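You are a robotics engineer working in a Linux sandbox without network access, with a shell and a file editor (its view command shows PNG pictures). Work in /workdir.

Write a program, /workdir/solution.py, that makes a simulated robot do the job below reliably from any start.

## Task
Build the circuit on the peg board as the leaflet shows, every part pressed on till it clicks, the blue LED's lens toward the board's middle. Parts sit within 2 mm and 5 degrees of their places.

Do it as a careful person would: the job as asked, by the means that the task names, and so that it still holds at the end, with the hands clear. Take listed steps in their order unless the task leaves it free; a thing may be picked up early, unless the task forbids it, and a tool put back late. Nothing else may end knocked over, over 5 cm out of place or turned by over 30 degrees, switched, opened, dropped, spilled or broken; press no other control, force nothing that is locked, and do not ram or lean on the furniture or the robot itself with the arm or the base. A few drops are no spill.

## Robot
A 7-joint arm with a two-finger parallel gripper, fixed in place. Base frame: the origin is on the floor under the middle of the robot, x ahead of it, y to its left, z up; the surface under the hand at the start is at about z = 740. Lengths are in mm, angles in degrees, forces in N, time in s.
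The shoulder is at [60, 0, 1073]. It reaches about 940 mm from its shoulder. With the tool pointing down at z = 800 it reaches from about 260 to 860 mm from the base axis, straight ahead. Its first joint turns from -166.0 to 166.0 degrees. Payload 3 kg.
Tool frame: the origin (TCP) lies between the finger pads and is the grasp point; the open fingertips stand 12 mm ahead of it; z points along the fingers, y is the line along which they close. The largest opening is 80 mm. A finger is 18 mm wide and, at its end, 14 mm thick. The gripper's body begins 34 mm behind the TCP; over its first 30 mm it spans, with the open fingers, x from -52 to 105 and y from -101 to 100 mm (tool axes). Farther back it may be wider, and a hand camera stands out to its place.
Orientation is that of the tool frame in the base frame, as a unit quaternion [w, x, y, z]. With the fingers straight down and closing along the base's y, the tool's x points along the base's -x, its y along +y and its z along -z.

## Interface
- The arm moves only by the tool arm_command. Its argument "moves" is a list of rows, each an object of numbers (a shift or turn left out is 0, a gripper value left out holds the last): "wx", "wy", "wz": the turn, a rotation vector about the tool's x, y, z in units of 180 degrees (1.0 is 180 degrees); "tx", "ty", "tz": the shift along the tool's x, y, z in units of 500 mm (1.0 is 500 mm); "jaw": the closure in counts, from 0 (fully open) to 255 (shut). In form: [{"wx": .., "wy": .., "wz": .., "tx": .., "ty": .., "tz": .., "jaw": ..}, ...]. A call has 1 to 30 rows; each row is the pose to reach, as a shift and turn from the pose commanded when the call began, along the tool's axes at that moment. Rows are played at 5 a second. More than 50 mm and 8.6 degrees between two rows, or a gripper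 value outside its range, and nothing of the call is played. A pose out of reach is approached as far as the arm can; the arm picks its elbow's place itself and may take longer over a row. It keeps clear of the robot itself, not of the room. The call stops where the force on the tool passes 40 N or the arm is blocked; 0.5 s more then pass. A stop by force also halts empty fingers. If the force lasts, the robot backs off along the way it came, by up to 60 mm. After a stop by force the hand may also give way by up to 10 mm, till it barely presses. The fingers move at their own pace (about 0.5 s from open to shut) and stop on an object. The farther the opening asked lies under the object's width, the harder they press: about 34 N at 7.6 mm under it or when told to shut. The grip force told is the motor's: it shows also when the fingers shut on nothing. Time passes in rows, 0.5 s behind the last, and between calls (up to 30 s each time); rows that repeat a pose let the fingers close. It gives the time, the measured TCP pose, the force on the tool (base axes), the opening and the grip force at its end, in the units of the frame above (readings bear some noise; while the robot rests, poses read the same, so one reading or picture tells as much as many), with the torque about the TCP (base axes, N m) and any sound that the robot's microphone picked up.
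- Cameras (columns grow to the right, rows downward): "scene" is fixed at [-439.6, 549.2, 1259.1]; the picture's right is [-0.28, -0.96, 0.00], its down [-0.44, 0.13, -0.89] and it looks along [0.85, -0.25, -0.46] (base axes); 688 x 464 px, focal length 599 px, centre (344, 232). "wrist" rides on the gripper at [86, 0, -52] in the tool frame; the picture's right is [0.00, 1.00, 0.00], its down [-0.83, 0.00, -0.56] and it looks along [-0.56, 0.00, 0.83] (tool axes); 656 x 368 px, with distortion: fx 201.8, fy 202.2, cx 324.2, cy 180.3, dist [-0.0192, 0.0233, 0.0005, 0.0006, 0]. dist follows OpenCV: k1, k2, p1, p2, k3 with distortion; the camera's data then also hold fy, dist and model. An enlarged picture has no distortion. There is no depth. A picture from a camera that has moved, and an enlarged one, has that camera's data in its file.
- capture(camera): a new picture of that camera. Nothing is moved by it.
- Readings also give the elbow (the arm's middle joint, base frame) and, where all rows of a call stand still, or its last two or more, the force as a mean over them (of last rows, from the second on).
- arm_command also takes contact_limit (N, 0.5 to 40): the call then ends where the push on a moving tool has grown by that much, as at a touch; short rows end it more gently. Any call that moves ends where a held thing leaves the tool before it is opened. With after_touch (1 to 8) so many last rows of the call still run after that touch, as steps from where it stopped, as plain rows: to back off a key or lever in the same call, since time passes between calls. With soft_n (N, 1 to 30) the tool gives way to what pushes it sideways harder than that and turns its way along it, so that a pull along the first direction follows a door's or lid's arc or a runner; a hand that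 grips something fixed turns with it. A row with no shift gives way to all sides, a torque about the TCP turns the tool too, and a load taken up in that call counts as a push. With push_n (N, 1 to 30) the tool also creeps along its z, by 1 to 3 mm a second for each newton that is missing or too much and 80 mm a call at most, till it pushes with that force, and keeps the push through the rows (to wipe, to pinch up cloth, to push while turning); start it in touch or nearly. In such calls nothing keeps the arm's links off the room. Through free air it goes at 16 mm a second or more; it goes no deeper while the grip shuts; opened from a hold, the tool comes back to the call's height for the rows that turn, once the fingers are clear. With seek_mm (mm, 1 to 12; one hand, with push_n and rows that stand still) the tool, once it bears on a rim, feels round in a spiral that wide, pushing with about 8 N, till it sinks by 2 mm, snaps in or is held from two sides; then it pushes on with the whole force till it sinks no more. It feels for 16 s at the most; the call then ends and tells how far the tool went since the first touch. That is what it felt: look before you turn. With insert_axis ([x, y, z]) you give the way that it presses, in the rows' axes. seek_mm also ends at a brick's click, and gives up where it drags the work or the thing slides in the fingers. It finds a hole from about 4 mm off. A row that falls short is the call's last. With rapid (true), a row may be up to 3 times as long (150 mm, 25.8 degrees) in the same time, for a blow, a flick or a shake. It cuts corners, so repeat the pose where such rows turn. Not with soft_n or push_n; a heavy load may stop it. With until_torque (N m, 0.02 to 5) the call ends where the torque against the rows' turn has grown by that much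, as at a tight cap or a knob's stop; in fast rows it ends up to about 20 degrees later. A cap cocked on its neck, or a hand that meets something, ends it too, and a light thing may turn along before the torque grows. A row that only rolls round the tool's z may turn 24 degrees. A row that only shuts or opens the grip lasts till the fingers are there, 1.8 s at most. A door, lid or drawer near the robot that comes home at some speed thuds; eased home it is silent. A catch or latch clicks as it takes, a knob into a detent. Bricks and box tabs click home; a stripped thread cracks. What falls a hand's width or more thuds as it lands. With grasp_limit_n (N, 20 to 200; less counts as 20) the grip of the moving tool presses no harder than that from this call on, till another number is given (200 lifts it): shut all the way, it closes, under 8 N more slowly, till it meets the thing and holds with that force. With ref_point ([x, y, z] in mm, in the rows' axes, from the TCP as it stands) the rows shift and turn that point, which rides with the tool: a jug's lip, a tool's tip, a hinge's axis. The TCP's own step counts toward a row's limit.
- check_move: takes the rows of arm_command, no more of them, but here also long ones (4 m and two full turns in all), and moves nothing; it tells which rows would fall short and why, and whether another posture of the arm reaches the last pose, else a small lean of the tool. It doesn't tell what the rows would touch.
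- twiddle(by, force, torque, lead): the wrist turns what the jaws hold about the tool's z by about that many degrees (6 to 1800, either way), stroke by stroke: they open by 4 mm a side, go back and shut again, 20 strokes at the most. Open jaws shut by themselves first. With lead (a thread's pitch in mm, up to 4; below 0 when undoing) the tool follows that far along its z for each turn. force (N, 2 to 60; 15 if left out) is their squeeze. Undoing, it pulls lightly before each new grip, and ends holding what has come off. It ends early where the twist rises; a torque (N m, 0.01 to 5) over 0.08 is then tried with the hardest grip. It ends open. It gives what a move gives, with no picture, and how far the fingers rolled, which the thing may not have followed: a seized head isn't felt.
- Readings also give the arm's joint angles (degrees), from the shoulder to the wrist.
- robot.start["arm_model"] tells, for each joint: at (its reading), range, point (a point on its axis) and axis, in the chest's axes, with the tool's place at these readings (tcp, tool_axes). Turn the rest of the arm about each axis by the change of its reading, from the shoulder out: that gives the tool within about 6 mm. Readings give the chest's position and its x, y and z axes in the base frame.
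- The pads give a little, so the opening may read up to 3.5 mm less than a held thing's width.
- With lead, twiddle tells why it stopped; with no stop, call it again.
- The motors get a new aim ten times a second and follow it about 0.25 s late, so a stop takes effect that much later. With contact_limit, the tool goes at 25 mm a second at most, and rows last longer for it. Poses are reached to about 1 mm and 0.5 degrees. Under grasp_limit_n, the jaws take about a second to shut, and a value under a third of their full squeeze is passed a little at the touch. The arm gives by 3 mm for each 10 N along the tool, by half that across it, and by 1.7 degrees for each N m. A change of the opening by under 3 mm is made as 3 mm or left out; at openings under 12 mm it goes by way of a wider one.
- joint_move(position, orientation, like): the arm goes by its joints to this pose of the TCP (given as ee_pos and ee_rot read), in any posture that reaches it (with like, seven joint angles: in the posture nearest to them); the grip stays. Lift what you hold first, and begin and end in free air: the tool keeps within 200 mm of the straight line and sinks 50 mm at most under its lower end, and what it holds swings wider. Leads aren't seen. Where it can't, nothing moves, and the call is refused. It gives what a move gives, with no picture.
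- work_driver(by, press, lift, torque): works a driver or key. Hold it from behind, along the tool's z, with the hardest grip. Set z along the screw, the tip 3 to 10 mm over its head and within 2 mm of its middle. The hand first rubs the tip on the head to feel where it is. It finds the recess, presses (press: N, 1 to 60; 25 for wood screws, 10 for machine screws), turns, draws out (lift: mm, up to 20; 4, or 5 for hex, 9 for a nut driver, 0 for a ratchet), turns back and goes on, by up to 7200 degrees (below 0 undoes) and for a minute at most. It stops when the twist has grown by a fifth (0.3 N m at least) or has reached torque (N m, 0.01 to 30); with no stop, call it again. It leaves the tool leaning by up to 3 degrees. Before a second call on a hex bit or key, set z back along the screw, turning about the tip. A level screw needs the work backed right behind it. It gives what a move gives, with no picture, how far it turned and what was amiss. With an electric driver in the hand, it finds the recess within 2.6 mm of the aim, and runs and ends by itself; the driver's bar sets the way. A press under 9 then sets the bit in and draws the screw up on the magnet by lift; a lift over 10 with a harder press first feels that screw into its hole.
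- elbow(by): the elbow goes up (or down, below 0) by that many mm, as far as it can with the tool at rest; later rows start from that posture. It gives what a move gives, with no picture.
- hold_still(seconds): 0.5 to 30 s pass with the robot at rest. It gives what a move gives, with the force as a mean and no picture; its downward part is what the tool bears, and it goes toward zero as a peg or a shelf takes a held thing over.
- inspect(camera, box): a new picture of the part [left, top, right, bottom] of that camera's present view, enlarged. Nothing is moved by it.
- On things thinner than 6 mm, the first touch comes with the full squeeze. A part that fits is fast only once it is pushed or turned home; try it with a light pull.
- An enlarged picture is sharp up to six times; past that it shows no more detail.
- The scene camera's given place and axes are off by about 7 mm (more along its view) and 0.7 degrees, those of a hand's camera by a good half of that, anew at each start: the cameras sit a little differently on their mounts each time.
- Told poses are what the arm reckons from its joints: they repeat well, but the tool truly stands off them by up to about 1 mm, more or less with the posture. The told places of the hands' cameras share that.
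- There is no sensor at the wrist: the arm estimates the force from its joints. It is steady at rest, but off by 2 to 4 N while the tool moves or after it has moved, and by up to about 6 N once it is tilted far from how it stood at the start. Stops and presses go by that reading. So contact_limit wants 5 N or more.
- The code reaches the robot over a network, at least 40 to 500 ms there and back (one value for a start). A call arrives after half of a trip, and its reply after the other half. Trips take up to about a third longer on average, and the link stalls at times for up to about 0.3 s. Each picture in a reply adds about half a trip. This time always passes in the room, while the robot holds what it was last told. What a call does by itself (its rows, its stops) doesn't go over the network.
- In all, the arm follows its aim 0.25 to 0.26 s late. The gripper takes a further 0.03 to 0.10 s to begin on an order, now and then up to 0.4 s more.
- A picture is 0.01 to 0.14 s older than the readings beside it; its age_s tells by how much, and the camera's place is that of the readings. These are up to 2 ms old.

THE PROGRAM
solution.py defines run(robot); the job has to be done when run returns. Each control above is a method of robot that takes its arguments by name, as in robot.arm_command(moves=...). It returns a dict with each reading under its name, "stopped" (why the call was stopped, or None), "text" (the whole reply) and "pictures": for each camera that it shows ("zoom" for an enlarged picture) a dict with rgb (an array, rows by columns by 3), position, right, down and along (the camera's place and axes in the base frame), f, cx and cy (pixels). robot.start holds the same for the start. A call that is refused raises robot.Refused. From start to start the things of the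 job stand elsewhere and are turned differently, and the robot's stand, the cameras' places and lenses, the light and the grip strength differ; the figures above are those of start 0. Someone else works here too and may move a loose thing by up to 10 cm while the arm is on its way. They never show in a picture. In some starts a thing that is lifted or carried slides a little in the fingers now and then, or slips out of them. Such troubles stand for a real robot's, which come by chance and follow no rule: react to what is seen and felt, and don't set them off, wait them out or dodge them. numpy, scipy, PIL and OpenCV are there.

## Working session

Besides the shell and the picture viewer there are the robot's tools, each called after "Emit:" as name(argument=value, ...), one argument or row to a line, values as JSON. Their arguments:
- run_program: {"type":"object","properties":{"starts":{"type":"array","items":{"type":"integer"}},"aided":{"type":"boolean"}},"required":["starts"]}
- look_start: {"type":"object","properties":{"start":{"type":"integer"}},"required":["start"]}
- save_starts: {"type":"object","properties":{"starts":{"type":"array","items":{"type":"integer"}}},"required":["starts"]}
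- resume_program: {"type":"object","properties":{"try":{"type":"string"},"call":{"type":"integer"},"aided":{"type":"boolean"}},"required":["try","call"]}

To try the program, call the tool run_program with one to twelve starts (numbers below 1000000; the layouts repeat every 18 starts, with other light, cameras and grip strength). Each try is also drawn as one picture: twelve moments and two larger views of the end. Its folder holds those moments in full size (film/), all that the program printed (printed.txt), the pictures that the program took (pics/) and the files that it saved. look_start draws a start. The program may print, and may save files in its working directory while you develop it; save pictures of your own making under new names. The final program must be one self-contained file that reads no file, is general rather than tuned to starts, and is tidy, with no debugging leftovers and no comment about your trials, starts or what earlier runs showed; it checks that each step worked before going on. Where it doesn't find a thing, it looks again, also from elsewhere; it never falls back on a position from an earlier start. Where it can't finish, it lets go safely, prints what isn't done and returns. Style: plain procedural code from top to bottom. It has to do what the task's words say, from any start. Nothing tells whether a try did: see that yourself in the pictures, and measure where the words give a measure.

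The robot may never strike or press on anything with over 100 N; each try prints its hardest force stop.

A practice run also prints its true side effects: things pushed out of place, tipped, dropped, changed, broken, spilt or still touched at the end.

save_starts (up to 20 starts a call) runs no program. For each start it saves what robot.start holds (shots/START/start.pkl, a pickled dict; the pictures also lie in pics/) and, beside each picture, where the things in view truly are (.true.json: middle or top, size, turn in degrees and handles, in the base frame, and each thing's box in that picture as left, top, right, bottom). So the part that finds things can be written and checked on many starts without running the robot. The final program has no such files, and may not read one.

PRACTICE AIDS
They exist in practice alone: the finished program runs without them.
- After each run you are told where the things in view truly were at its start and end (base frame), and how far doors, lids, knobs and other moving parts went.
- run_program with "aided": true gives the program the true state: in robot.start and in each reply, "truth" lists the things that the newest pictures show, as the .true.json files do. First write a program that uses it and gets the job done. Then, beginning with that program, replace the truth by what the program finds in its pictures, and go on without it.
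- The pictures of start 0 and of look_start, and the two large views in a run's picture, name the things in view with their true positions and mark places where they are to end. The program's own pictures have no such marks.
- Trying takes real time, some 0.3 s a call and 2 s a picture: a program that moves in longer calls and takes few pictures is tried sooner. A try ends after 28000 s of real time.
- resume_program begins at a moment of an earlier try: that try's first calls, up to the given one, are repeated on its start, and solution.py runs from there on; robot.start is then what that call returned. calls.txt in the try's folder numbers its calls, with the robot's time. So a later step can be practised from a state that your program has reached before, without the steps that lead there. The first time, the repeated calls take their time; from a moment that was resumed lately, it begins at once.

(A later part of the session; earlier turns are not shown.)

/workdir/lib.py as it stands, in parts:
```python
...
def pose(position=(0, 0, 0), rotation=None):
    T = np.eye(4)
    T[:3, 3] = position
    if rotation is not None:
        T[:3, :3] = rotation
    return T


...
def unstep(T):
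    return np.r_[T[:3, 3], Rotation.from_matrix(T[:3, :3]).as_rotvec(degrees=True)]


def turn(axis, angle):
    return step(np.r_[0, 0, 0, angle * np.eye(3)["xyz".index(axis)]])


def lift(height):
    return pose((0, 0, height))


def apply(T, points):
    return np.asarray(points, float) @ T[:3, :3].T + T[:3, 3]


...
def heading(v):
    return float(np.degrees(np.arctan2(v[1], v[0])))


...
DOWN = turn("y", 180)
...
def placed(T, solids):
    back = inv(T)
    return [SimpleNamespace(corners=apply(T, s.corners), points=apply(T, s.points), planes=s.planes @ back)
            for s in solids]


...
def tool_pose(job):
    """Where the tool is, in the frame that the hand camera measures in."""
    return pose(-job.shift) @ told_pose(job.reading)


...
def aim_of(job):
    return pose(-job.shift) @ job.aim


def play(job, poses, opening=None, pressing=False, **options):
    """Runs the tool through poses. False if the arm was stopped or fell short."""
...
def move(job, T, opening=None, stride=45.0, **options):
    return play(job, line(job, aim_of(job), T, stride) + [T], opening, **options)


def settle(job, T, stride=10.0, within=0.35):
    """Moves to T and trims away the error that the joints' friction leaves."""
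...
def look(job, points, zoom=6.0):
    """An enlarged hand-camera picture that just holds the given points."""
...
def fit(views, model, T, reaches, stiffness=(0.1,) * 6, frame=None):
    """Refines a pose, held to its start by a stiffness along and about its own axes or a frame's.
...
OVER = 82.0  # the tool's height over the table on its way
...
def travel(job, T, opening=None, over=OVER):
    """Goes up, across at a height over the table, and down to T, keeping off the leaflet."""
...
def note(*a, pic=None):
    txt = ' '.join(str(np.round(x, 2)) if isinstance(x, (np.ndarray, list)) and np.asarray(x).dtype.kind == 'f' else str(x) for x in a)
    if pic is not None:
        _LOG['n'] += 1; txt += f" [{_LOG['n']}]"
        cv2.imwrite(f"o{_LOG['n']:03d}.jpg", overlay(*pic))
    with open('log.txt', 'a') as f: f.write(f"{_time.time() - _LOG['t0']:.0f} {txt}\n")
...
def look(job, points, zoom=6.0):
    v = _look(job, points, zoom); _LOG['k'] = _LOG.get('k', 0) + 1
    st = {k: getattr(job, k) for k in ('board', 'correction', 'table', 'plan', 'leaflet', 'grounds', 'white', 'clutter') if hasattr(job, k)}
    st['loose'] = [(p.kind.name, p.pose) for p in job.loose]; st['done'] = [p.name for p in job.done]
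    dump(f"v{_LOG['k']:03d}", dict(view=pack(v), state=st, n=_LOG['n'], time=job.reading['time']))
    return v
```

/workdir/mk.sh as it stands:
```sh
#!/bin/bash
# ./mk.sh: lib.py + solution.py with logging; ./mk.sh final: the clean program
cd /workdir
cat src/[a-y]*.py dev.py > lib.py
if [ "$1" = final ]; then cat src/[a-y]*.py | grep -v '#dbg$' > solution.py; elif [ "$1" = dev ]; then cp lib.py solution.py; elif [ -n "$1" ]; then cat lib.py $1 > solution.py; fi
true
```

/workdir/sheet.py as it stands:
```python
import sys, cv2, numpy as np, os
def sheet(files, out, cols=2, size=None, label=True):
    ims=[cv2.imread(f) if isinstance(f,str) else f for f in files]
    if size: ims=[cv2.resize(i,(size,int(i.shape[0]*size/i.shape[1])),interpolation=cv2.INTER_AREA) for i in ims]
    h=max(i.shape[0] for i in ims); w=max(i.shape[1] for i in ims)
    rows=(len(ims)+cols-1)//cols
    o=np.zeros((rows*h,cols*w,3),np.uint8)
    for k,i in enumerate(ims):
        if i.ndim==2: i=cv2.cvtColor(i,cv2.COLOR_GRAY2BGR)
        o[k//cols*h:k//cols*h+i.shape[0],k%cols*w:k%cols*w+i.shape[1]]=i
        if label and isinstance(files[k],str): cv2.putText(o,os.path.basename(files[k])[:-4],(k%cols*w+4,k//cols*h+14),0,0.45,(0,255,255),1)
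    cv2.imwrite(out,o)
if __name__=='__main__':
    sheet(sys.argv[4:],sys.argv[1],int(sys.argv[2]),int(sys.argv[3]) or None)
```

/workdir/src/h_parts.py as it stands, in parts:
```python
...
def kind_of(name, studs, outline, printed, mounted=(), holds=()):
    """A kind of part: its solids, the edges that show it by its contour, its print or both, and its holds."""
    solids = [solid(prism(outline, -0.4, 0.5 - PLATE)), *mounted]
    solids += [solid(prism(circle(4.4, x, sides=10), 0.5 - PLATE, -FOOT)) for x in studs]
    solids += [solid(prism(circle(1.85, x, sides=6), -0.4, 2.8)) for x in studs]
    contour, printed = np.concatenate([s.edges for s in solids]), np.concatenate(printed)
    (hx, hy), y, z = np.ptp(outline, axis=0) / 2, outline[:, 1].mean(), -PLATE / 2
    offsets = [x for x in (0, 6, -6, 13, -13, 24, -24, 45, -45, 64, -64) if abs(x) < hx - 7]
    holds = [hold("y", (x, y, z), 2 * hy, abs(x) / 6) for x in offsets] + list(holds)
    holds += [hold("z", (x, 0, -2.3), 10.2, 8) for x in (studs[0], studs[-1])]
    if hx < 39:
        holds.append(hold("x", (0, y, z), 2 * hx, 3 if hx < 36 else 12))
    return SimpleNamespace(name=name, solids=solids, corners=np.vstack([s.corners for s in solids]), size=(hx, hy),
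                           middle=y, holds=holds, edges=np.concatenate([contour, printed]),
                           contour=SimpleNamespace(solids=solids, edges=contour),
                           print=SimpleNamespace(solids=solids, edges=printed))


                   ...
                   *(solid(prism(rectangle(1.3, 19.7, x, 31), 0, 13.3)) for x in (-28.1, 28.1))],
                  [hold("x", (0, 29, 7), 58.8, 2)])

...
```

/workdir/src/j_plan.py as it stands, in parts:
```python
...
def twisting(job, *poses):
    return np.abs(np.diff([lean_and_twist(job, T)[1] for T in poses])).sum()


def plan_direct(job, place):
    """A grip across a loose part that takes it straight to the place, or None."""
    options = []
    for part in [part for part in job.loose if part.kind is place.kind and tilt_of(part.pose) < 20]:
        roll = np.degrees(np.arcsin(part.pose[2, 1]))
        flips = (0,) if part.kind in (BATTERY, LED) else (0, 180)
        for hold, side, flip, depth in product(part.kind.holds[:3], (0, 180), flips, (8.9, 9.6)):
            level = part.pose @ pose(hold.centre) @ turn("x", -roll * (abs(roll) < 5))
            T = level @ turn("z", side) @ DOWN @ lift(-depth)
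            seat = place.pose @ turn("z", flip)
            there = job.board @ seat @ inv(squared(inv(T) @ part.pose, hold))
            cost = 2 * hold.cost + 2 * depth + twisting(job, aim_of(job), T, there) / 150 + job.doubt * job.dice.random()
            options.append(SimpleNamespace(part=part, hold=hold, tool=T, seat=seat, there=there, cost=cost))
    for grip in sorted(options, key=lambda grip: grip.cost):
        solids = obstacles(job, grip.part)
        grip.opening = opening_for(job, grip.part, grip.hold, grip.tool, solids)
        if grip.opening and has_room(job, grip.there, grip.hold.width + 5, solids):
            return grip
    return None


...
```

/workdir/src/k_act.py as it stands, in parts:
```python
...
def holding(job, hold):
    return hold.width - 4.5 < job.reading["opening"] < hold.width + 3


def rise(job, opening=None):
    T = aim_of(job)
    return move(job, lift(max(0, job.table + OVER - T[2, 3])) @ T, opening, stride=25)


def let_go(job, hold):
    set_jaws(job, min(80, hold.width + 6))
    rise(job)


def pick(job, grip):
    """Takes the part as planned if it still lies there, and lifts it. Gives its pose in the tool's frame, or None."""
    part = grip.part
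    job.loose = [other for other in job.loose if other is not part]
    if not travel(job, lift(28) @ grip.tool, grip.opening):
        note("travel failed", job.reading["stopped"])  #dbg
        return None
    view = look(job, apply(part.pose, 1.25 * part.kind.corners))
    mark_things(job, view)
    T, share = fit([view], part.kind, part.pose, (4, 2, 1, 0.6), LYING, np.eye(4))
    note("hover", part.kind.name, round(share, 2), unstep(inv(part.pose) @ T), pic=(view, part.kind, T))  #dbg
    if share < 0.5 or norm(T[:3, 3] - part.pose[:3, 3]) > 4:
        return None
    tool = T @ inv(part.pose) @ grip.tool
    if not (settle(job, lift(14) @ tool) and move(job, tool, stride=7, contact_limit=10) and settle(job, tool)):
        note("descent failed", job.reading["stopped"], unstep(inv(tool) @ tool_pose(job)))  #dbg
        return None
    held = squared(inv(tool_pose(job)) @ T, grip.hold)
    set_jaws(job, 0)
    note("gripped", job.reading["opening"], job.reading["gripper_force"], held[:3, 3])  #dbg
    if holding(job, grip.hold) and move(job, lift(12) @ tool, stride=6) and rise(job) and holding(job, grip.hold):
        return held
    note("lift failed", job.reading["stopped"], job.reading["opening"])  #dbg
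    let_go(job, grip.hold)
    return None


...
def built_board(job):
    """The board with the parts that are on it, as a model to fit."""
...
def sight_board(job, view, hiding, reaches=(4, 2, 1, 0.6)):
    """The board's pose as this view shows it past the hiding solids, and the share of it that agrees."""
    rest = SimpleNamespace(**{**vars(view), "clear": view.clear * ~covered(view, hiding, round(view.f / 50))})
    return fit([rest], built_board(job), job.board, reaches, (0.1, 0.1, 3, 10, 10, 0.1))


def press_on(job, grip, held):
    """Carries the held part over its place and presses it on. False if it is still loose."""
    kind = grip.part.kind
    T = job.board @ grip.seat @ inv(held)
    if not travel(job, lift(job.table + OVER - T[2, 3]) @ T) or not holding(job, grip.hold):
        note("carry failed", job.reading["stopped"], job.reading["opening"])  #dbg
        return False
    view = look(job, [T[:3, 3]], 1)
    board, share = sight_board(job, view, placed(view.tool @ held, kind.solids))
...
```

View /workdir/view/a.jpg

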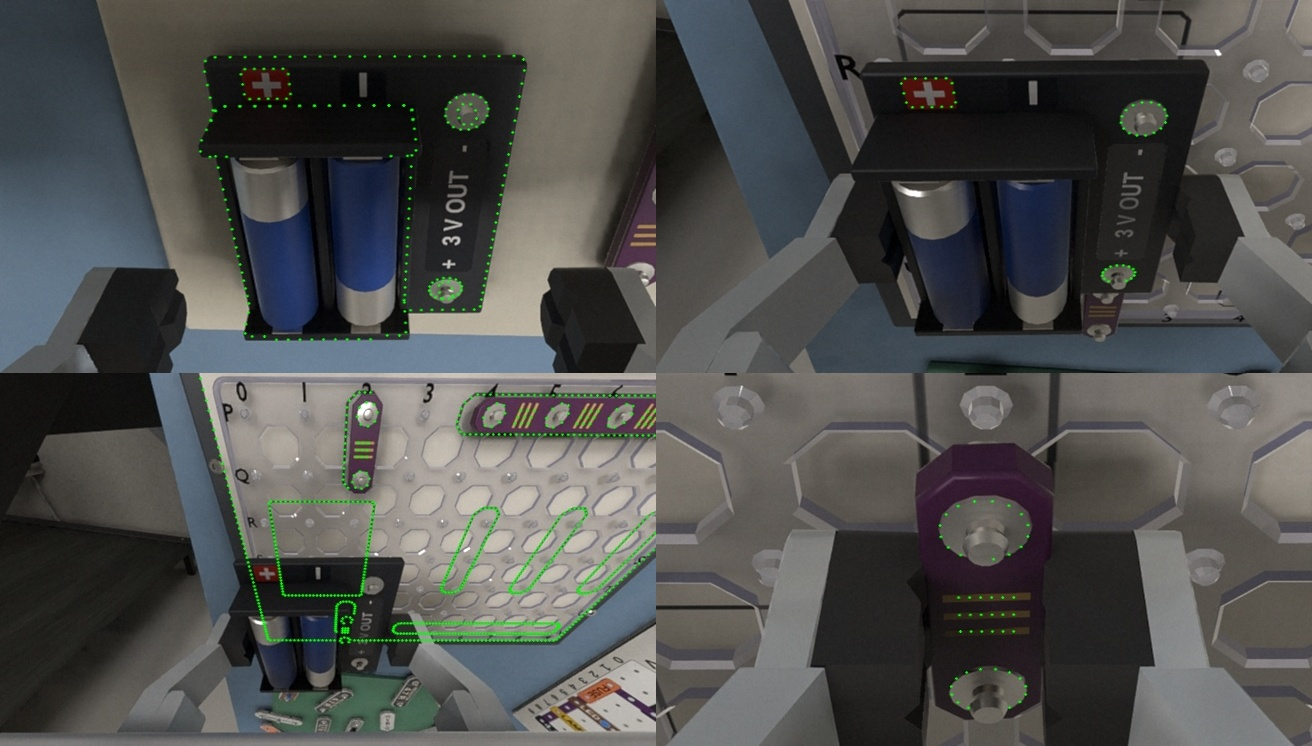

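```bash
cd /workdir && python sheet.py view/a.jpg 2 0 runs/012_start0/o004.jpg runs/012_start0/o007.jpg runs/012_start5/o013.jpg runs/012_start0/o002.jpg; grep -n "" runs/012_start0/calls.txt | sed -n '75,125p' | cut -c1-170
```

```text
75:75 149.0 s arm_command
76:76 152.8 s arm_command
77:77 153.4 s inspect
78:78 156.2 s arm_command
79:79 156.7 s inspect
80:80 160.5 s arm_command
81:81 161.0 s inspect
82:82 165.3 s arm_command
83:83 165.9 s inspect
84:84 168.2 s arm_command
85:85 168.6 s inspect
86:86 171.1 s arm_command
87:87 171.7 s inspect
88:88 174.0 s arm_command
89:89 174.5 s inspect
90:90 177.9 s arm_command
91:91 178.5 s inspect
92:92 181.1 s arm_command
93:93 181.6 s inspect
94:94 185.2 s arm_command
95:95 185.8 s inspect
96:96 187.6 s arm_command
97:97 189.1 s arm_command
98:98 190.6 s arm_command
99:99 191.9 s arm_command
100:100 193.8 s arm_command
101:101 195.2 s arm_command
102:102 197.0 s arm_command
103:103 198.7 s arm_command
104:104 200.3 s arm_command
105:105 203.4 s arm_command
106:106 203.8 s inspect
107:107 205.8 s arm_command
108:108 206.4 s inspect
109:109 208.2 s arm_command
110:110 211.1 s arm_command
111:111 212.8 s arm_command
112:112 214.9 s arm_command
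113:113 216.8 s arm_command
114:114 217.3 s inspect
115:115 220.8 s arm_command
116:116 221.3 s inspect
117:117 223.2 s arm_command
118:118 225.0 s arm_command
119:119 226.4 s arm_command
120:120 227.8 s arm_command
121:121 229.2 s arm_command
122:122 230.6 s arm_command
123:123 232.5 s arm_command
124:124 234.2 s arm_command
125:125 235.7 s arm_command
```

View /workdir/view/a.jpg

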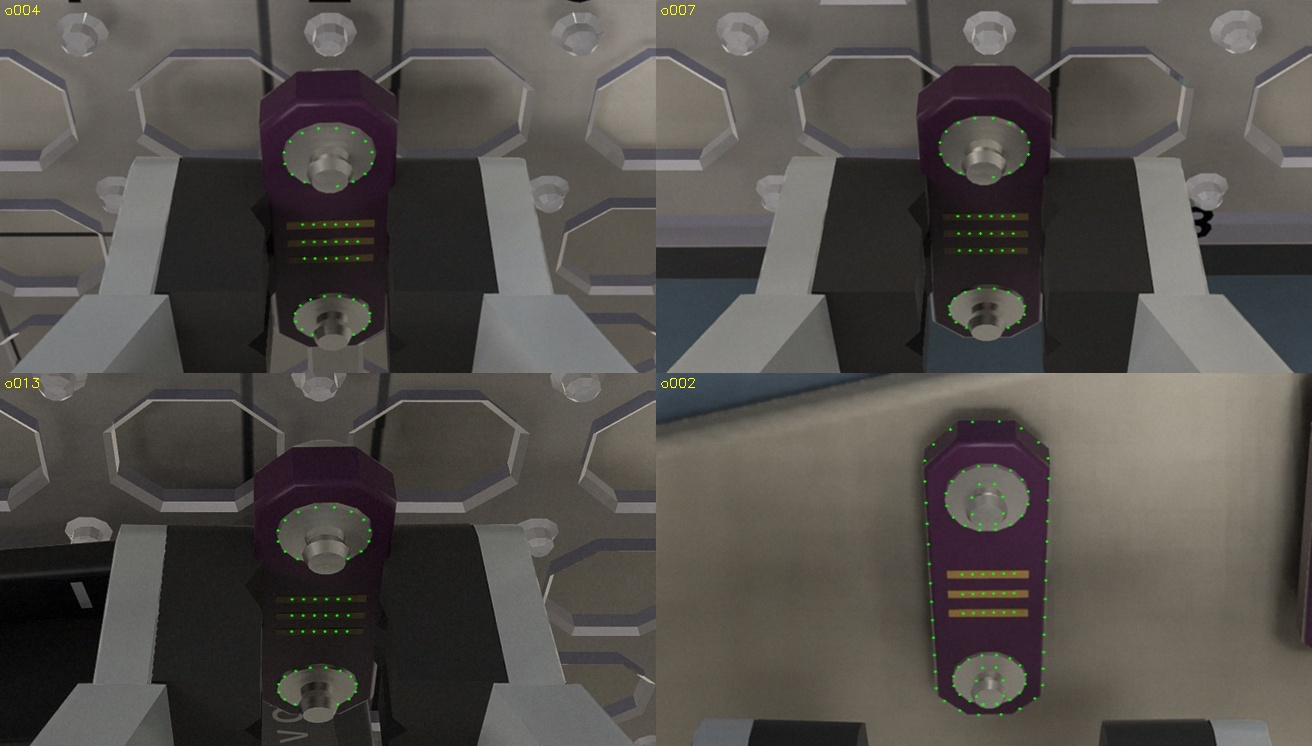

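```bash
cd /workdir && python - <<'E'
import re
s=open('src/h_parts.py').read()
s=s.replace('''    holds = [hold("y", (x, y, z), 2 * hy, abs(x) / 6) for x in offsets] + list(holds)
''','''    holds = list(holds) + [hold("y", (x, y, z), 2 * hy, abs(x) / 6 + y / 2) for x in offsets]
''')
s=s.replace('''                           middle=y, holds=holds,''','''                           middle=y, studs=studs, holds=holds,''')
s=s.replace('[hold("x", (0, 29, 7), 58.8, 2)])','[hold("x", (0, 29, 5), 58.8, 0)])')
open('src/h_parts.py','w').write(s)
s=open('src/j_plan.py').read()
s=s.replace('''        for hold, side, flip, depth in product(part.kind.holds[:3], (0, 180), flips, (8.9, 9.6)):
            level = part.pose @ pose(hold.centre) @ turn("x", -roll * (abs(roll) < 5))
            T = level @ turn("z", side) @ DOWN @ lift(-depth)
''','''        holds = [hold for hold in part.kind.holds if hold.cost < 1.5]
        for hold, side, flip, depth in product(holds, (90, -90), flips, (8.9, 9.6)):
            level = part.pose @ pose(hold.centre) @ turn("x", -roll * (abs(roll) < 5) * hold.axis[1])
            T = level @ turn("z", heading(hold.axis) + side) @ DOWN @ lift(-depth)
''')
s=s.replace('''            options.append(SimpleNamespace(part=part, hold=hold, tool=T, seat=seat''','''            cost += 0.1 * max(0, (inv(part.pose) @ T)[1, 0] * part.kind.middle)
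            options.append(SimpleNamespace(part=part, hold=hold, tool=T, seat=seat''')
open('src/j_plan.py','w').write(s)

s=open('src/k_act.py').read()
s=s.replace('''    note("gripped", job.reading["opening"], job.reading["gripper_force"], held[:3, 3])  #dbg
    if holding(job, grip.hold) and move(job, lift(12) @ tool, stride=6) and rise(job) and holding(job, grip.hold):
''','''    note("gripped", job.reading["opening"], job.reading["gripper_force"], held[:3, 3])  #dbg
    sight_held(job, part.kind, held, "closed")  #dbg
    if holding(job, grip.hold) and move(job, lift(12) @ tool, stride=6) and rise(job) and holding(job, grip.hold):
        sight_held(job, part.kind, held, "lifted")  #dbg
''')
i=s.index('def press_on')
s=s[:i]+'''def sight_held(job, kind, held, tag=""):
    """The held part's pose in the tool's frame, or None. Its depth counts as kept unless it has clearly slid."""
    view = look(job, apply(tool_pose(job) @ held, 1.3 * kind.corners))
    start = view.tool @ held
    kept, fair = fit([view], kind.print, start, (2, 1, 0.6), (0.1, 0.1, 30, 30, 10, 0.1), view.tool)
    slid, share = max((fit([view], kind.print, view.tool @ pose((x, 0, 0)) @ held, (4, 2, 1, 0.6),
                           (0.1, 0.1, 1, 30, 1, 0.1), view.tool) for x in (0, 3, -3)), key=lambda f: f[1])
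    note("  " + tag, round(fair, 2), unstep(inv(view.tool) @ kept @ inv(held))[[0, 1, 2, 4, 5]], round(share, 2), (inv(view.tool) @ slid - held)[[0, 2], 3], unstep(inv(view.tool) @ slid @ inv(held))[4:5], pic=(view, kind.print, slid))  #dbg
    if abs(slid[2, 3] - kept[2, 3]) < 1 and fair > share - 0.15:
        slid, share = kept, fair
    return inv(view.tool) @ slid if share > 0.55 else None


def press(job, T, depth=9.5):
    """Presses down past T, where the part would be home, and lets up again. True if it snapped."""
    if not settle(job, lift(3.5) @ T):
        return False
    T = lift(-3.5) @ aim_of(job)
    play(job, [lift(-d) @ T for d in (*np.arange(-2, depth, 1.7), depth, depth, depth)], pressing=True)
    snapped = "snap" in job.heard
    note("press", job.heard, str(job.reading["stopped"])[:30], apply(inv(pose(rotation=T[:3, :3])), job.reading["ft_force"]), unstep(inv(T) @ tool_pose(job)))  #dbg
    play(job, [lift(-min(3, depth)) @ T, T, T], pressing=True)
    return snapped or "snap" in job.heard


def press_studs(job, kind, seat):
    """Presses a seated part on with a fingertip on each of its end studs."""
    opening = 2 * kind.studs[-1] - 14
    T = min((seat @ lift(15.3) @ turn("z", side) @ DOWN for side in (90, -90)), key=lambda T: twisting(job, aim_of(job), T))
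    return travel(job, lift(8) @ T, opening) and press(job, T)


def press_on(job, grip, held):
    """Carries the held part over its place and presses it on. False if it is still loose."""
    kind = grip.part.kind
    T = job.board @ grip.seat @ inv(held)
    if not travel(job, lift(job.table + OVER - T[2, 3]) @ T) or not holding(job, grip.hold):
        note("carry failed", job.reading["stopped"], job.reading["opening"])  #dbg
        return False
    view = look(job, [T[:3, 3]], 1)
    board, share = sight_board(job, view, placed(view.tool @ held, kind.solids))
    note("board", round(share, 2), unstep(inv(job.board) @ board), pic=(view, built_board(job), board))  #dbg
    if share < 0.5:
        return False
    if not move(job, lift(9) @ board @ grip.seat @ inv(held), stride=20):
        return False
    view = look(job, [T[:3, 3]], 1)  #dbg
    b2, sh2 = sight_board(job, view, placed(view.tool @ held, kind.solids))  #dbg
    note("close", round(sh2, 2), apply(inv(pose(rotation=T[:3, :3])), (b2 @ grip.seat - board @ grip.seat)[:3, 3]))  #dbg
    seat = board @ grip.seat
    for offset in (0, 1.2, -1.2, 2.4, -2.4):
        held = sight_held(job, kind, held, "seat")
        if held is None:
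            break
        T = seat @ inv(held) @ pose((offset, 0, 0))
        if kind.middle:
            press(job, T, 2)
            let_go(job, grip.hold)
            snapped = press_studs(job, kind, seat)
            rise(job)
            if not snapped:
                job.loose.append(SimpleNamespace(kind=kind, pose=lift(1) @ seat))
            return snapped
        if press(job, T):
            note("  truth", (inv(tool_pose(job)) @ seat - held)[:3, 3])  #dbg
            let_go(job, grip.hold)
            return True
        move(job, lift(6) @ T)
    rise(job)
    return False
'''
open('src/k_act.py','w').write(s)
E
./mk.sh dev; grep -n "def kind_of" -A16 src/h_parts.py
```

```text
14:def kind_of(name, studs, outline, printed, mounted=(), holds=()):
15-    """A kind of part: its solids, the edges that show it by its contour, its print or both, and its holds."""
16-    solids = [solid(prism(outline, -0.4, 0.5 - PLATE)), *mounted]
17-    solids += [solid(prism(circle(4.4, x, sides=10), 0.5 - PLATE, -FOOT)) for x in studs]
18-    solids += [solid(prism(circle(1.85, x, sides=6), -0.4, 2.8)) for x in studs]
19-    contour, printed = np.concatenate([s.edges for s in solids]), np.concatenate(printed)
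20-    (hx, hy), y, z = np.ptp(outline, axis=0) / 2, outline[:, 1].mean(), -PLATE / 2
21-    offsets = [x for x in (0, 6, -6, 13, -13, 24, -24, 45, -45, 64, -64) if abs(x) < hx - 7]
22-    holds = list(holds) + [hold("y", (x, y, z), 2 * hy, abs(x) / 6 + y / 2) for x in offsets]
23-    holds += [hold("z", (x, 0, -2.3), 10.2, 8) for x in (studs[0], studs[-1])]
24-    if hx < 39:
25-        holds.append(hold("x", (0, y, z), 2 * hx, 3 if hx < 36 else 12))
26-    return SimpleNamespace(name=name, solids=solids, corners=np.vstack([s.corners for s in solids]), size=(hx, hy),
27-                           middle=y, studs=studs, holds=holds, edges=np.concatenate([contour, printed]),
28-                           contour=SimpleNamespace(solids=solids, edges=contour),
29-                           print=SimpleNamespace(solids=solids, edges=printed))
30-
```

Emit:
run_program(
  starts=[0,5,2,4],
)

```text
start 0: the program ran to its end; ended at 1332 s after 790 calls; force stops 8, the hardest at 63 N; side effects: none; picture: runs/013_start0/film.png
truly, at the start (base frame, mm): peg board middle [408.0, 313.0, 750.0], turned 54.0 degrees; battery block middle [268.0, 640.0, 757.0], turned -47.0 degrees; six-stud link middle [249.0, 557.0, 751.0], turned -47.0 degrees; six-stud link middle [217.0, 529.0, 751.0], turned -49.0 degrees; three-stud link middle [356.0, 514.0, 751.0], turned -131.0 degrees; three-stud link middle [195.0, 484.0, 751.0], turned 152.0 degrees; three-stud link middle [117.0, 513.0, 751.0], turned -50.0 degrees; two-stud link middle [147.0, 409.0, 751.0], turned -154.0 degrees; two-stud link middle [85.0, 495.0, 751.0], turned 140.0 degrees; two-stud link middle [120.0, 443.0, 751.0], turned 32.0 degrees; two-stud link middle [304.0, 575.0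, 751.0], turned -1.0 degrees; slide switch module middle [675.0, 68.0, 751.0], turned -44.0 degrees; fuse module middle [617.0, -61.0, 748.0], turned -13.0 degrees; resistor module middle [565.0, 103.0, 751.0], turned -68.0 degrees; resistor module middle [637.0, 31.0, 751.0], turned -41.0 degrees; resistor module middle [604.0, 198.0, 749.0], turned -46.0 degrees
truly, at the end (base frame, mm): peg board middle [407.0, 312.0, 750.0], turned 53.0 degrees; battery block middle [353.0, 240.0, 768.0], turned 144.0 degrees; six-stud link middle [508.0, 307.0, 762.0], turned -127.0 degrees; six-stud link middle [373.0, 407.0, 762.0], turned -126.0 degrees; three-stud link middle [482.0, 414.0, 762.0], turned 143.0 degrees; three-stud link middle [416.0, 324.0, 762.0], turned 143.0 degrees; three-stud link middle [449.0, 369.0, 762.0], turned -37.0 degrees; two-stud link middle [309.0, 298.0, 762.0], turned 143.0 degrees; two-stud link middle [399.0, 231.0, 770.0], turned -37.0 degrees; two-stud link middle [332.0, 281.0, 770.0], turned -37.0 degrees; slide switch module middle [315.0, 329.0, 770.0], turned 53.0 degrees; fuse module middle [450.0, 229.0, 770.0], turned 53.0 degrees; resistor module middle [404.0, 402.0, 770.0], turned -37.0 degrees; resistor module middle [371.0, 357.0, 770.0], turned -36.0 degrees; resistor module middle [527.0, 380.0, 770.0], turned -37.0 degrees; blue led module middle [461.0, 290.0, 771.0], turned 143.0 degrees
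The circuit is built.

start 5: the program ran to its end; ended at 1004 s after 825 calls; force stops 1, the hardest at 40 N; side effects: none; picture: runs/013_start5/film.png
truly, at the start (base frame, mm): peg board middle [438.0, 295.0, 750.0], turned 39.0 degrees; battery block middle [264.0, 685.0, 757.0], turned 59.0 degrees; six-stud link middle [230.0, 572.0, 751.0], turned -50.0 degrees; six-stud link middle [196.0, 546.0, 751.0], turned -52.0 degrees; three-stud link middle [131.0, 561.0, 751.0], turned -54.0 degrees; three-stud link middle [307.0, 424.0, 745.0], turned -30.0 degrees; three-stud link middle [96.0, 535.0, 751.0], turned -53.0 degrees; two-stud link middle [193.0, 473.0, 751.0], turned -141.0 degrees; two-stud link middle [83.0, 485.0, 751.0], turned -172.0 degrees; two-stud link middle [352.0, 529.0, 751.0], turned 44.0 degrees; two-stud link middle [286.0, 563.0, 751.0], turned -82.0 degrees; slide switch module middle [646.0, 94.0, 751.0], turned -33.0 degrees; fuse module middle [628.0, -22.0, 751.0], turned -38.0 degrees; resistor module middle [507.0, 37.0, 749.0], turned 98.0 degrees; resistor module middle [659.0, 21.0, 751.0], turned -32.0 degrees; resistor module middle [632.0, 170.0, 751.0], turned -32.0 degrees
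truly, at the end (base frame, mm): peg board middle [435.0, 298.0, 750.0], turned 38.0 degrees; battery block middle [364.0, 242.0, 768.0], turned 128.0 degrees; six-stud link middle [531.0, 266.0, 762.0], turned 38.0 degrees; six-stud link middle [427.0, 398.0, 762.0], turned -142.0 degrees; three-stud link middle [490.0, 341.0, 762.0], turned -52.0 degrees; three-stud link middle [446.0, 306.0, 762.0], turned -52.0 degrees; three-stud link middle [534.0, 376.0, 762.0], turned -52.0 degrees; two-stud link middle [337.0, 309.0, 762.0], turned 128.0 degrees; two-stud link middle [354.0, 287.0, 770.0], turned 129.0 degrees; two-stud link middle [406.0, 221.0, 770.0], turned 128.0 degrees; two-stud link middle [424.0, 199.0, 762.0], turned -51.0 degrees; slide switch module middle [350.0, 338.0, 770.0], turned 38.0 degrees; fuse module middle [454.0, 206.0, 770.0], turned 38.0 degrees; resistor module middle [569.0, 332.0, 770.0], turned 128.0 degrees; resistor module middle [412.0, 350.0, 770.0], turned -52.0 degrees; resistor module middle [455.0, 385.0, 770.0], turned -52.0 degrees
The circuit is built.

start 2: the program ran to its end; ended at 590 s after 469 calls; force stops 0; side effects: none; picture: runs/013_start2/film.png
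truly, at the start (base frame, mm): peg board middle [372.0, 437.0, 750.0], turned -139.0 degrees; battery block middle [204.0, 760.0, 757.0], turned -39.0 degrees; six-stud link middle [197.0, 676.0, 751.0], turned -39.0 degrees; six-stud link middle [169.0, 643.0, 751.0], turned -41.0 degrees; three-stud link middle [102.0, 645.0, 751.0], turned -43.0 degrees; three-stud link middle [149.0, 563.0, 751.0], turned 173.0 degrees; three-stud link middle [300.0, 584.0, 745.0], turned -135.0 degrees; two-stud link middle [335.0, 663.0, 749.0], turned 157.0 degrees; two-stud link middle [74.0, 549.0, 751.0], turned -76.0 degrees; two-stud link middle [122.0, 513.0, 751.0], turned -45.0 degrees; two-stud link middle [295.0, 717.0, 751.0], turned 101.0 degrees; slide switch module middle [639.0, 174.0, 751.0], turned -44.0 degrees; fuse module middle [551.0, 83.0, 751.0], turned 141.0 degrees; resistor module middle [444.0, 230.0, 748.0], turned -48.0 degrees; resistor module middle [602.0, 137.0, 751.0], turned -41.0 degrees; resistor module middle [600.0, 288.0, 751.0], turned -42.0 degrees
truly, at the end (base frame, mm): peg board middle [371.0, 438.0, 750.0], turned -139.0 degrees; battery block middle [440.0, 497.0, 769.0], turned -49.0 degrees; six-stud link middle [274.0, 465.0, 762.0], turned 41.0 degrees; six-stud link middle [383.0, 337.0, 762.0], turned 41.0 degrees; three-stud link middle [318.0, 392.0, 762.0], turned -49.0 degrees; three-stud link middle [360.0, 428.0, 762.0], turned 131.0 degrees; three-stud link middle [300.0, 584.0, 745.0], turned -135.0 degrees; two-stud link middle [335.0, 663.0, 749.0], turned 157.0 degrees; two-stud link middle [470.0, 430.0, 762.0], turned -50.0 degrees; two-stud link middle [378.0, 536.0, 762.0], turned -49.0 degrees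; two-stud link middle [295.0, 717.0, 751.0], turned 101.0 degrees; slide switch module middle [639.0, 174.0, 751.0], turned -44.0 degrees; fuse module middle [551.0, 83.0, 751.0], turned 141.0 degrees; resistor module middle [444.0, 230.0, 748.0], turned -48.0 degrees; resistor module middle [602.0, 137.0, 751.0], turned -41.0 degrees; resistor module middle [600.0, 288.0, 751.0], turned -42.0 degrees
Not done: battery T2-R2, three-stud link R9-T9, two-stud link Q2-R2, two-stud link T2-U2, switch P2-P4, fuse V2-V4, resistor P5-R5, resistor P7-R7, resistor T9-V9, LED V5-T5, lamp T7-V7, motor P9-R9, capacitor R5-R7, capacitor T7-T9

start 4: the program ran to its end; ended at 816 s after 598 calls; force stops 1, the hardest at 40 N; side effects: none; picture: runs/013_start4/film.png
truly, at the start (base frame, mm): peg board middle [409.0, 456.0, 750.0], turned -48.0 degrees; battery block middle [289.0, 700.0, 757.0], turned 85.0 degrees; six-stud link middle [204.0, 663.0, 751.0], turned -43.0 degrees; six-stud link middle [173.0, 633.0, 751.0], turned -45.0 degrees; three-stud link middle [106.0, 639.0, 751.0], turned -47.0 degrees; three-stud link middle [180.0, 566.0, 751.0], turned -49.0 degrees; three-stud link middle [76.0, 609.0, 751.0], turned -46.0 degrees; two-stud link middle [148.0, 537.0, 751.0], turned -46.0 degrees; two-stud link middle [47.0, 577.0, 751.0], turned -49.0 degrees; two-stud link middle [117.0, 506.0, 751.0], turned -49.0 degrees; two-stud link middle [249.0, 559.0, 751.0], turned -136.0 degrees; slide switch module middle [639.0, 174.0, 751.0], turned -44.0 degrees; fuse module middle [576.0, 58.0, 749.0], turned 154.0 degrees; resistor module middle [440.0, 187.0, 749.0], turned -156.0 degrees; resistor module middle [602.0, 136.0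, 751.0], turned -41.0 degrees; resistor module middle [691.0, 307.0, 749.0], turned 49.0 degrees
truly, at the end (base frame, mm): peg board middle [410.0, 455.0, 750.0], turned -48.0 degrees; battery block middle [349.0, 523.0, 768.0], turned 41.0 degrees; six-stud link middle [209.0, 669.0, 751.0], turned -48.0 degrees; six-stud link middle [303.0, 316.0, 745.0], turned -48.0 degrees; three-stud link middle [106.0, 639.0, 751.0], turned -47.0 degrees; three-stud link middle [180.0, 566.0, 751.0], turned -49.0 degrees; three-stud link middle [197.0, 395.0, 745.0], turned 39.0 degrees; two-stud link middle [311.0, 461.0, 762.0], turned 42.0 degrees; two-stud link middle [47.0, 577.0, 751.0], turned -49.0 degrees; two-stud link middle [415.0, 554.0, 762.0], turned 42.0 degrees; two-stud link middle [249.0, 559.0, 751.0], turned -136.0 degrees; slide switch module middle [639.0, 174.0, 751.0], turned -44.0 degrees; fuse module middle [576.0, 58.0, 749.0], turned 154.0 degrees; resistor module middle [440.0, 187.0, 749.0], turned -156.0 degrees; resistor module middle [602.0, 136.0, 751.0], turned -41.0 degrees; resistor module middle [691.0, 307.0, 749.0], turned 49.0 degrees
Not done: six-stud link P4-P9, six-stud link V4-V9, three-stud link R5-T5, three-stud link R7-T7, three-stud link R9-T9, two-stud link Q2-R2, two-stud link T2-U2, switch P2-P4, fuse V2-V4, resistor P5-R5, resistor P7-R7, resistor T9-V9, LED V5-T5, lamp T7-V7, motor P9-R9, capacitor R5-R7, capacitor T7-T9
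```

```bash
cd /workdir; grep -v "hover\|  closed\| close \|gripped" runs/013_start0/log.txt | cut -c1-150 | tail -n +2 | head -190
```

```text
134 == direct battery T2-R2 [253.22 626.1  753.32] [ 0. 29.  5.] 67.8
159   lifted 0.95 [ 0.05 -0.23 -0.02 -0.02  0.32] 1.0 [ 0.36 -0.42] [-0.6] [3]
174 board 0.99 [ 0.16 -0.13 -0.25 -0.02  0.04  0.01] [4]
179   seat 0.92 [ 0.07 -0.22 -0.02 -0.02  0.2 ] 1.0 [ 0.33 -0.37] [-0.89] [5]
191 press  None [-0.87 -1.7  -9.2 ] [ 0.54  0.2  -0.76  0.18  0.36 -0.22]
204 press snap None [ -3.43  -1.57 -23.7 ] [-0.31 -0.21  3.22 -0.18  0.19  0.09]
207 == direct two-stud link P2-Q2 [147.37 409.55 754.22] [ 0.   0.  -2.1] 22.0
228   lifted 0.98 [-1.58  0.01 -0.01 -0.15 -0.06] 0.94 [-0.47 -0.78] [-0.48] [8]
233 board 0.93 [-0.19  0.11 -0.17  0.02  0.04 -0.04] [9]
240   seat 0.91 [-1.4  -0.02 -0.01 -0.12 -0.03] 0.94 [ 0.96 -1.66] [-0.23] [10]
252 press snap None [  0.98   5.17 -33.  ] [ 0.83 -0.61 -0.47 -0.03  0.09 -0.12]
255   truth [-0.83  0.33  0.26]
259 == direct two-stud link U2-V2 [ 86.03 495.6  754.  ] [ 0.   0.  -2.1] 22.0
279   lifted 0.96 [ 0.02 -0.07 -0.01 -0.08 -0.07] 0.93 [ 2.36 -1.65] [0.54] [13]
285 board 0.89 [ 0.08  0.11 -0.17  0.07  0.04 -0.07] [14]
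292   seat 0.96 [-0.02 -0.11 -0.01 -0.08  0.07] 0.93 [ 1.84 -1.3 ] [0.29] [15]
305 press snap None [  3.93   6.98 -29.21] [ 2.49 -0.23 -0.21  0.07  0.32  0.21]
307   truth [-1.03  0.08  0.7 ]
311 == direct six-stud link P4-P9 [217.12 529.49 754.  ] [ 0.   0.  -2.1] 22.0
330   lifted 0.63 [-0.61 -0.08 -0.03 -0.18  0.11] 0.94 [ 0.01 -0.92] [-0.01] [18]
336 board 0.94 [-0.21  0.91  0.13 -0.02 -0.02 -0.18] [19]
343   seat 0.66 [-0.65 -0.07 -0.03 -0.19  0.1 ] 0.95 [ 0.1 -1. ] [0.04] [20]
350 press snap None [  6.32   2.64 -23.4 ] [-0.04  0.28  0.56  0.22  0.01 -0.16]
353   truth [ 0.12 -0.32 -0.56]
356 == direct six-stud link V4-V9 [250.05 557.62 754.26] [ 0.   0.  -2.1] 22.0
376   lifted 0.96 [ 0.31 -0.03  0.01  0.06 -0.02] 0.98 [0.18 0.19] [0.] [23]
382 board 0.95 [ 0.48  0.93 -0.22 -0.05 -0.03 -0.16] [24]
388   seat 0.97 [ 0.31 -0.03  0.01  0.06  0.06] 0.98 [0.19 0.17] [0.] [25]
395 press snap None [ 10.69   3.4  -25.08] [ 0.63 -0.03  0.01  0.09  0.1   0.14]
398   truth [-0.64  0.05 -0.01]
401 == direct three-stud link R5-T5 [195.03 484.56 754.05] [ 0.   0.  -2.1] 22.0
421   lifted 0.95 [-0.35 -0.1  -0.01 -0.07  0.13] 0.95 [ 0.32 -0.51] [0.19] [28]
427 board 0.92 [ 0.15  0.98 -0.07 -0.1   0.04 -0.14] [29]
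433   seat 0.95 [-0.35 -0.1  -0.01 -0.08  0.16] 0.95 [ 0.89 -0.92] [0.41] [30]
445 press snap None [ -0.07  -8.04 -24.49] [-0.97 -0.33  0.02  0.03 -0.18  0.21]
447   truth [0.35 0.12 0.  ]
451 == direct three-stud link R7-T7 [118.02 513.56 754.03] [ 0.   0.  -2.1] 22.0
472   lifted 0.91 [-1.08 -0.13 -0.02 -0.2   0.41] 0.96 [ 0.57 -1.37] [-0.18] [33]
479 board 0.93 [ 0.16  1.06 -0.    0.05  0.   -0.2 ] [34]
485   seat 0.92 [-1.09 -0.14 -0.02 -0.19  0.36] 0.96 [ 0.86 -1.58] [-0.02] [35]
494 press snap None [  0.02   7.08 -23.8 ] [ 0.72 -0.25 -0.52  0.15  0.4   0.33]
496   truth [-1.19  0.09  0.46]
501 == transfer three-stud link R9-T9 [356.27 514.2  754.12] tilt 3 [1. 0. 0.] [ 0.   0.  -2.1] 79.2 cost 3.6 lean 0
522   lifted 1.0 [-0.06 -0.11  0.02 -0.02 -0.21] 1.0 [-0.46  0.34] [-0.85] [38]
522 landing [236.79 503.5  754.07] tilt 0 lean 3
528 set down True None 69.2 [-1.4  0.8  2.2]
539 == direct three-stud link R9-T9 [236.76 503.53 754.05] [ 0.   0.  -2.1] 22.0
562   lifted 0.96 [-0.4  -0.08 -0.   -0.03  0.16] 0.96 [-0.08 -0.25] [0.09] [41]
569 board 0.9 [ 0.13  1.52 -0.03 -0.08  0.05 -0.11] [42]
575   seat 0.95 [-0.38 -0.09 -0.01 -0.04  0.12] 0.95 [ 0.74 -0.83] [0.43] [43]
583 press  None [  4.01  -6.43 -21.79] [ 0.6   0.38 -0.63 -0.27 -0.06  0.21]
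590   seat 0.94 [-0.02  0.01 -0.   -0.01 -0.01] 0.95 [ 0.91 -0.69] [0.4] [44]
603 press  None [  0.84  -6.69 -22.29] [-0.05  0.18 -0.11 -0.3  -0.18  0.2 ]
610   seat 0.94 [-0.02  0.   -0.   -0.    0.02] 0.95 [ 0.92 -0.69] [0.44] [45]
623 press  None [  3.26  -7.62 -21.69] [ 1.    0.43 -0.24 -0.16 -0.11  0.21]
630   seat 0.94 [-0.01 -0.   -0.   -0.    0.01] 0.95 [ 0.87 -0.65] [0.4] [46]
637 press  None [  1.13  -4.79 -23.69] [-0.    0.42 -1.02 -0.23 -0.33  0.22]
643   seat 0.91 [ 0.07  0.03 -0.02 -0.22 -0.02] 0.95 [ 1.06 -0.88] [-0.42] [47]
651 press snap None [  4.93  -6.81 -19.96] [ 1.26  0.12  0.53 -0.05  0.35  0.09]
654   truth [ 1.09  0.03 -0.53]
657 == direct two-stud link Q2-R2 [304.6  575.04 754.24] [ 0.   0.  -2.1] 22.0
677   lifted 0.89 [-2.14  0.02 -0.01 -0.08 -0.28] 0.94 [ 0.16 -1.64] [-0.43] [50]
683 board 0.89 [-0.28  0.38 -0.15 -0.08  0.04 -0.36] [51]
690   seat 0.83 [-2.19  0.02 -0.01 -0.06 -0.49] 0.96 [-0.   -1.52] [-0.47] [52]
705 press snap None [  2.88  -6.99 -29.08] [ 0.81  0.02 -0.64 -0.22 -0.05 -0.19]
708   truth [-0.44 -0.35  0.48]
711 == direct two-stud link T2-U2 [120.36 442.94 754.12] [ 0.   0.  -2.1] 22.0
731   lifted 0.94 [ 0.29 -0.06 -0.   -0.03  0.02] 0.93 [ 1.78 -1.05] [0.39] [55]
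737 board 0.9 [ 0.15  0.3  -0.21  0.02  0.02 -0.36] [56]
742   seat 0.96 [ 0.29 -0.08 -0.01 -0.03  0.03] 0.98 [ 2.13 -1.3 ] [0.59] [57]
752 press snap None [  9.4   -6.65 -33.27] [ 1.8  -0.31 -1.68 -0.02  0.07 -0.14]
755   truth [-1.61  0.19  1.16]
759 == direct switch P2-P4 [675.08  68.22 753.85] [ 0.   0.  -2.1] 31.2
775   lifted 0.88 [-0.82  0.05 -0.02 -0.1   0.17] 0.93 [ 0.23 -1.  ] [0.1] [60]
782 board 0.85 [-0.21 -0.08 -0.03  0.01  0.06 -0.26] [61]
788   seat 0.89 [-0.82  0.04 -0.02 -0.09  0.19] 0.9 [ 0.26 -0.99] [0.24] [62]
803 press snap None [  5.13   4.18 -21.29] [-0.41  0.82  1.17 -0.15 -0.28  0.01]
806   truth [ 1.1  -0.05 -1.1 ]
810 == direct resistor P5-R5 [637.52  30.82 754.19] [ 0.   0.  -2.1] 31.2
832   lifted 0.9 [-0.36  0.03 -0.01 -0.02  0.08] 0.89 [-0.12 -0.24] [-0.03] [65]
838 board 0.86 [ 0.01  0.02 -0.07 -0.02  0.07 -0.24] [66]
844   seat 0.91 [-0.36  0.03 -0.01 -0.02  0.1 ] 0.91 [-0.14 -0.2 ] [0.] [67]
855 press snap None [ -3.1    9.86 -26.09] [-0.41  1.37  0.91 -0.18  0.21 -0.2 ]
858   truth [ 0.04 -0.66 -0.86]
861 == direct resistor P7-R7 [565.49 102.91 754.09] [ 0.   0.  -2.1] 31.2
881   lifted 0.86 [-0.79  0.01 -0.01 -0.04  0.06] 0.87 [-0.17 -0.6 ] [-0.04] [70]
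887 board 0.83 [ 0.14  0.32  0.01 -0.03  0.03 -0.26] [71]
892   seat 0.83 [-0.77  0.01 -0.01 -0.03  0.15] 0.87 [-0.24 -0.51] [-0.07] [72]
900 press snap None [ -3.65   6.98 -24.2 ] [-0.46  0.18  0.83 -0.22 -0.09 -0.02]
903   truth [ 0.47 -0.2  -0.83]
907 == direct resistor T9-V9 [604.68 198.09 752.23] [ 0.   0.  -2.1] 31.2
928   lifted 0.95 [-0.1  -0.08 -0.   -0.06 -0.07] 0.95 [-0.19  0.06] [-0.14] [75]
933 board 0.78 [ 0.36  0.42 -0.08  0.07  0.06 -0.27] [76]
939   seat 0.96 [-0.1  -0.08 -0.   -0.06 -0.03] 0.96 [-0.18  0.06] [-0.14] [77]
949 press snap None [ -4.02   8.94 -23.6 ] [ 0.21  0.92 -0.24  0.17  0.21 -0.11]
951   truth [-0.24 -0.41  0.13]
955 == direct LED V5-T5 [499.73  84.01 754.14] [ 0.   0.  -2.1] 31.2
973   lifted 0.9 [-0.71 -0.17 -0.01 -0.03  0.09] 0.91 [-0.56 -0.18] [-0.1] [80]
983 board 0.9 [ 0.01  0.19 -0.16 -0.02  0.06 -0.25] [81]
989   seat 0.91 [-0.69 -0.16 -0.01 -0.03  0.09] 0.91 [-0.56 -0.18] [-0.14] [82]
998 press snap None [  3.97  -5.59 -23.19] [-0.02  0.12  0.47  0.01  0.18  0.25]
1002   truth [-0.05 -0.18 -0.47]
1006 == transfer fuse V2-V4 [617.44 -60.86 751.35] tilt 1 [0. 1. 0.] [ 0.   0.  -2.1] 31.2 cost 2.4 lean 0
1026   lifted 0.97 [-0.62 -0.1  -0.    0.07 -0.11] 0.97 [-0.42 -0.15] [0.24] [85]
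1026 landing [704.34 -87.44 748.07] tilt 0 lean 0
1031 set down True None 21.3 [-0.7  1.9  2.4]
1040 == direct fuse V2-V4 [704.83 -87.6  748.2 ] [ 0.   0.  -2.1] 31.2
1060   lifted 0.97 [ 0.22 -0.1   0.    0.03  0.08] 0.97 [0.23 0.  ] [0.05] [88]
1064 board 0.82 [ 0.41 -0.12  0.04 -0.06 -0.02 -0.27] [89]
1070   seat 1.0 [ 0.25 -0.1   0.01  0.06  0.09] 1.0 [0.25 0.02] [0.12] [90]
1084 press snap None [  7.54   7.57 -25.11] [ 1.26  1.58 -0.76  0.03  0.04  0.06]
1087   truth [-0.01 -0.6  -0.46]
1091 == transfer lamp T7-V7 [652.44 244.2  758.19] tilt 105 [1. 0. 0.] [ 0.  0. 12.] 20.4 cost 12.5 lean 27
1112   lifted 0.8 [1.13 0.91 0.   0.   1.15] 0.8 [ 1.37 -1.12] [2.22] [93]
1112 landing [578.22 100.43 755.11] tilt 21 lean 57
1118 set down True None 14.3 [-0.6  1.1  3.1]
1129 == direct lamp T7-V7 [576.68 102.1  753.85] [ 0.   0.  -2.1] 31.2
1149   lifted 0.92 [-0.7  -0.18 -0.01  0.    0.1 ] 0.95 [-0.2  -0.76] [-0.49] [96]
1154 board 0.9 [-0.07  0.21 -0.28 -0.02  0.04 -0.23] [97]
1159   seat 0.94 [ 0.95 -0.19  0.01 -0.01  0.47] 0.89 [-0.23  0.71] [-1.24] [98]
1174 press snap None [  8.63  -7.57 -26.38] [ 3.61 -0.36 -2.87 -0.08  0.17 -0.07]
1177   truth [-1.2  -0.26  1.41]
1182 == transfer motor P9-R9 [776.76 167.4  757.41] tilt 107 [1. 0. 0.] [ 0.  0. 17.] 28.8 cost 29.3 lean 0
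1199   lifted 0.0 [-0.  0.  0.  0. -0.] 0.0 [-0.  0.] [0.] [101]
1199 landing [775.68 -23.2  757.32] tilt 107 lean 0
1204 set down True None 19.3 [-1.6  2.   0.8]
1212 == transfer motor P9-R9 [776.15 -23.26 751.81] tilt 94 [1. 0. 0.] [ 0.  0. 17.] 28.8 cost 11.9 lean 10
1215 travel failed stopped in row 3: the force on the tool passed its limit at 40 N (the readings are from after the stop); the commanded pose is now 
1232 == transfer motor P9-R9 [775.8  -22.76 752.44] tilt 94 [1. 0. 0.] [ 0.  0. 17.] 28.8 cost 12.1 lean 10
1234 travel failed stopped in row 2: the force on the tool passed its limit at 40 N (the readings are from after the stop); the commanded pose is now 
1256 == transfer motor P9-R9 [776.21 -22.98 752.21] tilt 94 [1. 0. 0.] [ 0.  0. 17.] 28.8 cost 12.1 lean 10
1275   lifted 0.65 [-1.64 -0.37 -0.    0.   -2.85] 1.0 [-3.4 -0.1] [0.] [104]
1275 landing [775.68 -23.2  749.2 ] tilt 21 lean 63
1280 set down True None 19.3 [-1.7  0.1  4.7]
1288 == transfer motor P9-R9 [775.33 -22.53 748.47] tilt 21 [1. 0. 0.] [ 0.  0. 12.] 28.8 cost 3.1 lean 0
1303   lifted 0.86 [-0.32 -0.13 -0.02 -0.01  0.16] 0.83 [ 0.16 -0.58] [-0.39] [107]
1303 landing [775.68 -23.2  748.07] tilt 0 lean 21
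1306 set down True None 19.9 [-0.6  1.3  2.7]
1313 == direct motor P9-R9 [776.52 -23.78 748.04] [ 0.   0.  -2.1] 31.2
1326   lifted 0.96 [-0.19 -0.06 -0.   -0.01  0.11] 0.98 [-0.2  -0.26] [-0.53] [110]
1330 carry failed None 21.3
1330 landing [578.22 100.43 754.07] tilt 0 lean 0
1334 set down True None 21.3 [-1.6  1.1  1.6]
1349 == direct motor P9-R9 [577.37 100.16 754.37] [ 0.   0.  -2.1] 31.2
1365   lifted 0.98 [-0.22 -0.12  0.   -0.01  0.  ] 0.98 [-0.44 -0.05] [-0.61] [113]
1369 board 0.8 [ 0.03  0.23  0.01 -0.07  0.03 -0.24] [114]
1374   seat 0.98 [-0.22 -0.13  0.   -0.01  0.04] 0.98 [-0.46 -0.03] [-0.61] [115]
1384 press snap None [  1.75  -9.75 -22.1 ] [-0.01 -0.87  0.01  0.25  0.03 -0.25]
1387   truth [ 0.01  0.42 -0.42]
1391 == direct capacitor R5-R7 [681.35 129.88 754.29] [ 0.   0.  -2.1] 31.2
1409   lifted 0.92 [-1.11  0.08  0.    0.   -5.45] 0.92 [-1.08 -0.02] [0.03] [118]
1416 board 0.91 [-0.01 -0.14 -0.19 -0.01 -0.06 -0.28] [119]
1422   seat 0.92 [-0.85  0.05  0.    0.   -4.34] 0.92 [-0.84 -0.01] [0.02] [120]
1431 press  None [  4.2   0.7 -24.7] [-0.53 -0.32 -0.79  0.01 -0.61 -0.34]
1437   seat 1.0 [-0.76  0.13 -0.01 -0.09  3.86] 1.0 [-0.55 -0.28] [-0.4] [121]
1442 press snap None [  1.01   0.63 -20.2 ] [-2.21  0.21  0.73  0.03 -0.44  0.09]
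1444   truth [ 1.   -0.28 -0.73]
1447 == direct capacitor T7-T9 [570.1   -7.79 752.26] [ 0.   0.  -2.1] 31.2
1462   lifted 0.92 [-0.41  0.07  0.01  0.07 -3.08] 0.92 [-0.55  0.18] [0.29] [124]
1466 board 0.93 [-0.45  0.19 -0.31 -0.    0.01 -0.2 ] [125]
1470   seat 0.92 [-0.41  0.07  0.01  0.07 -3.17] 0.92 [-0.55  0.18] [0.3] [126]
1476 press snap None [  4.73   3.53 -20.89] [-0.15  0.19 -0.05  0.18 -0.36 -0.36]
1478   truth [ 0.23 -0.09  0.05]
```

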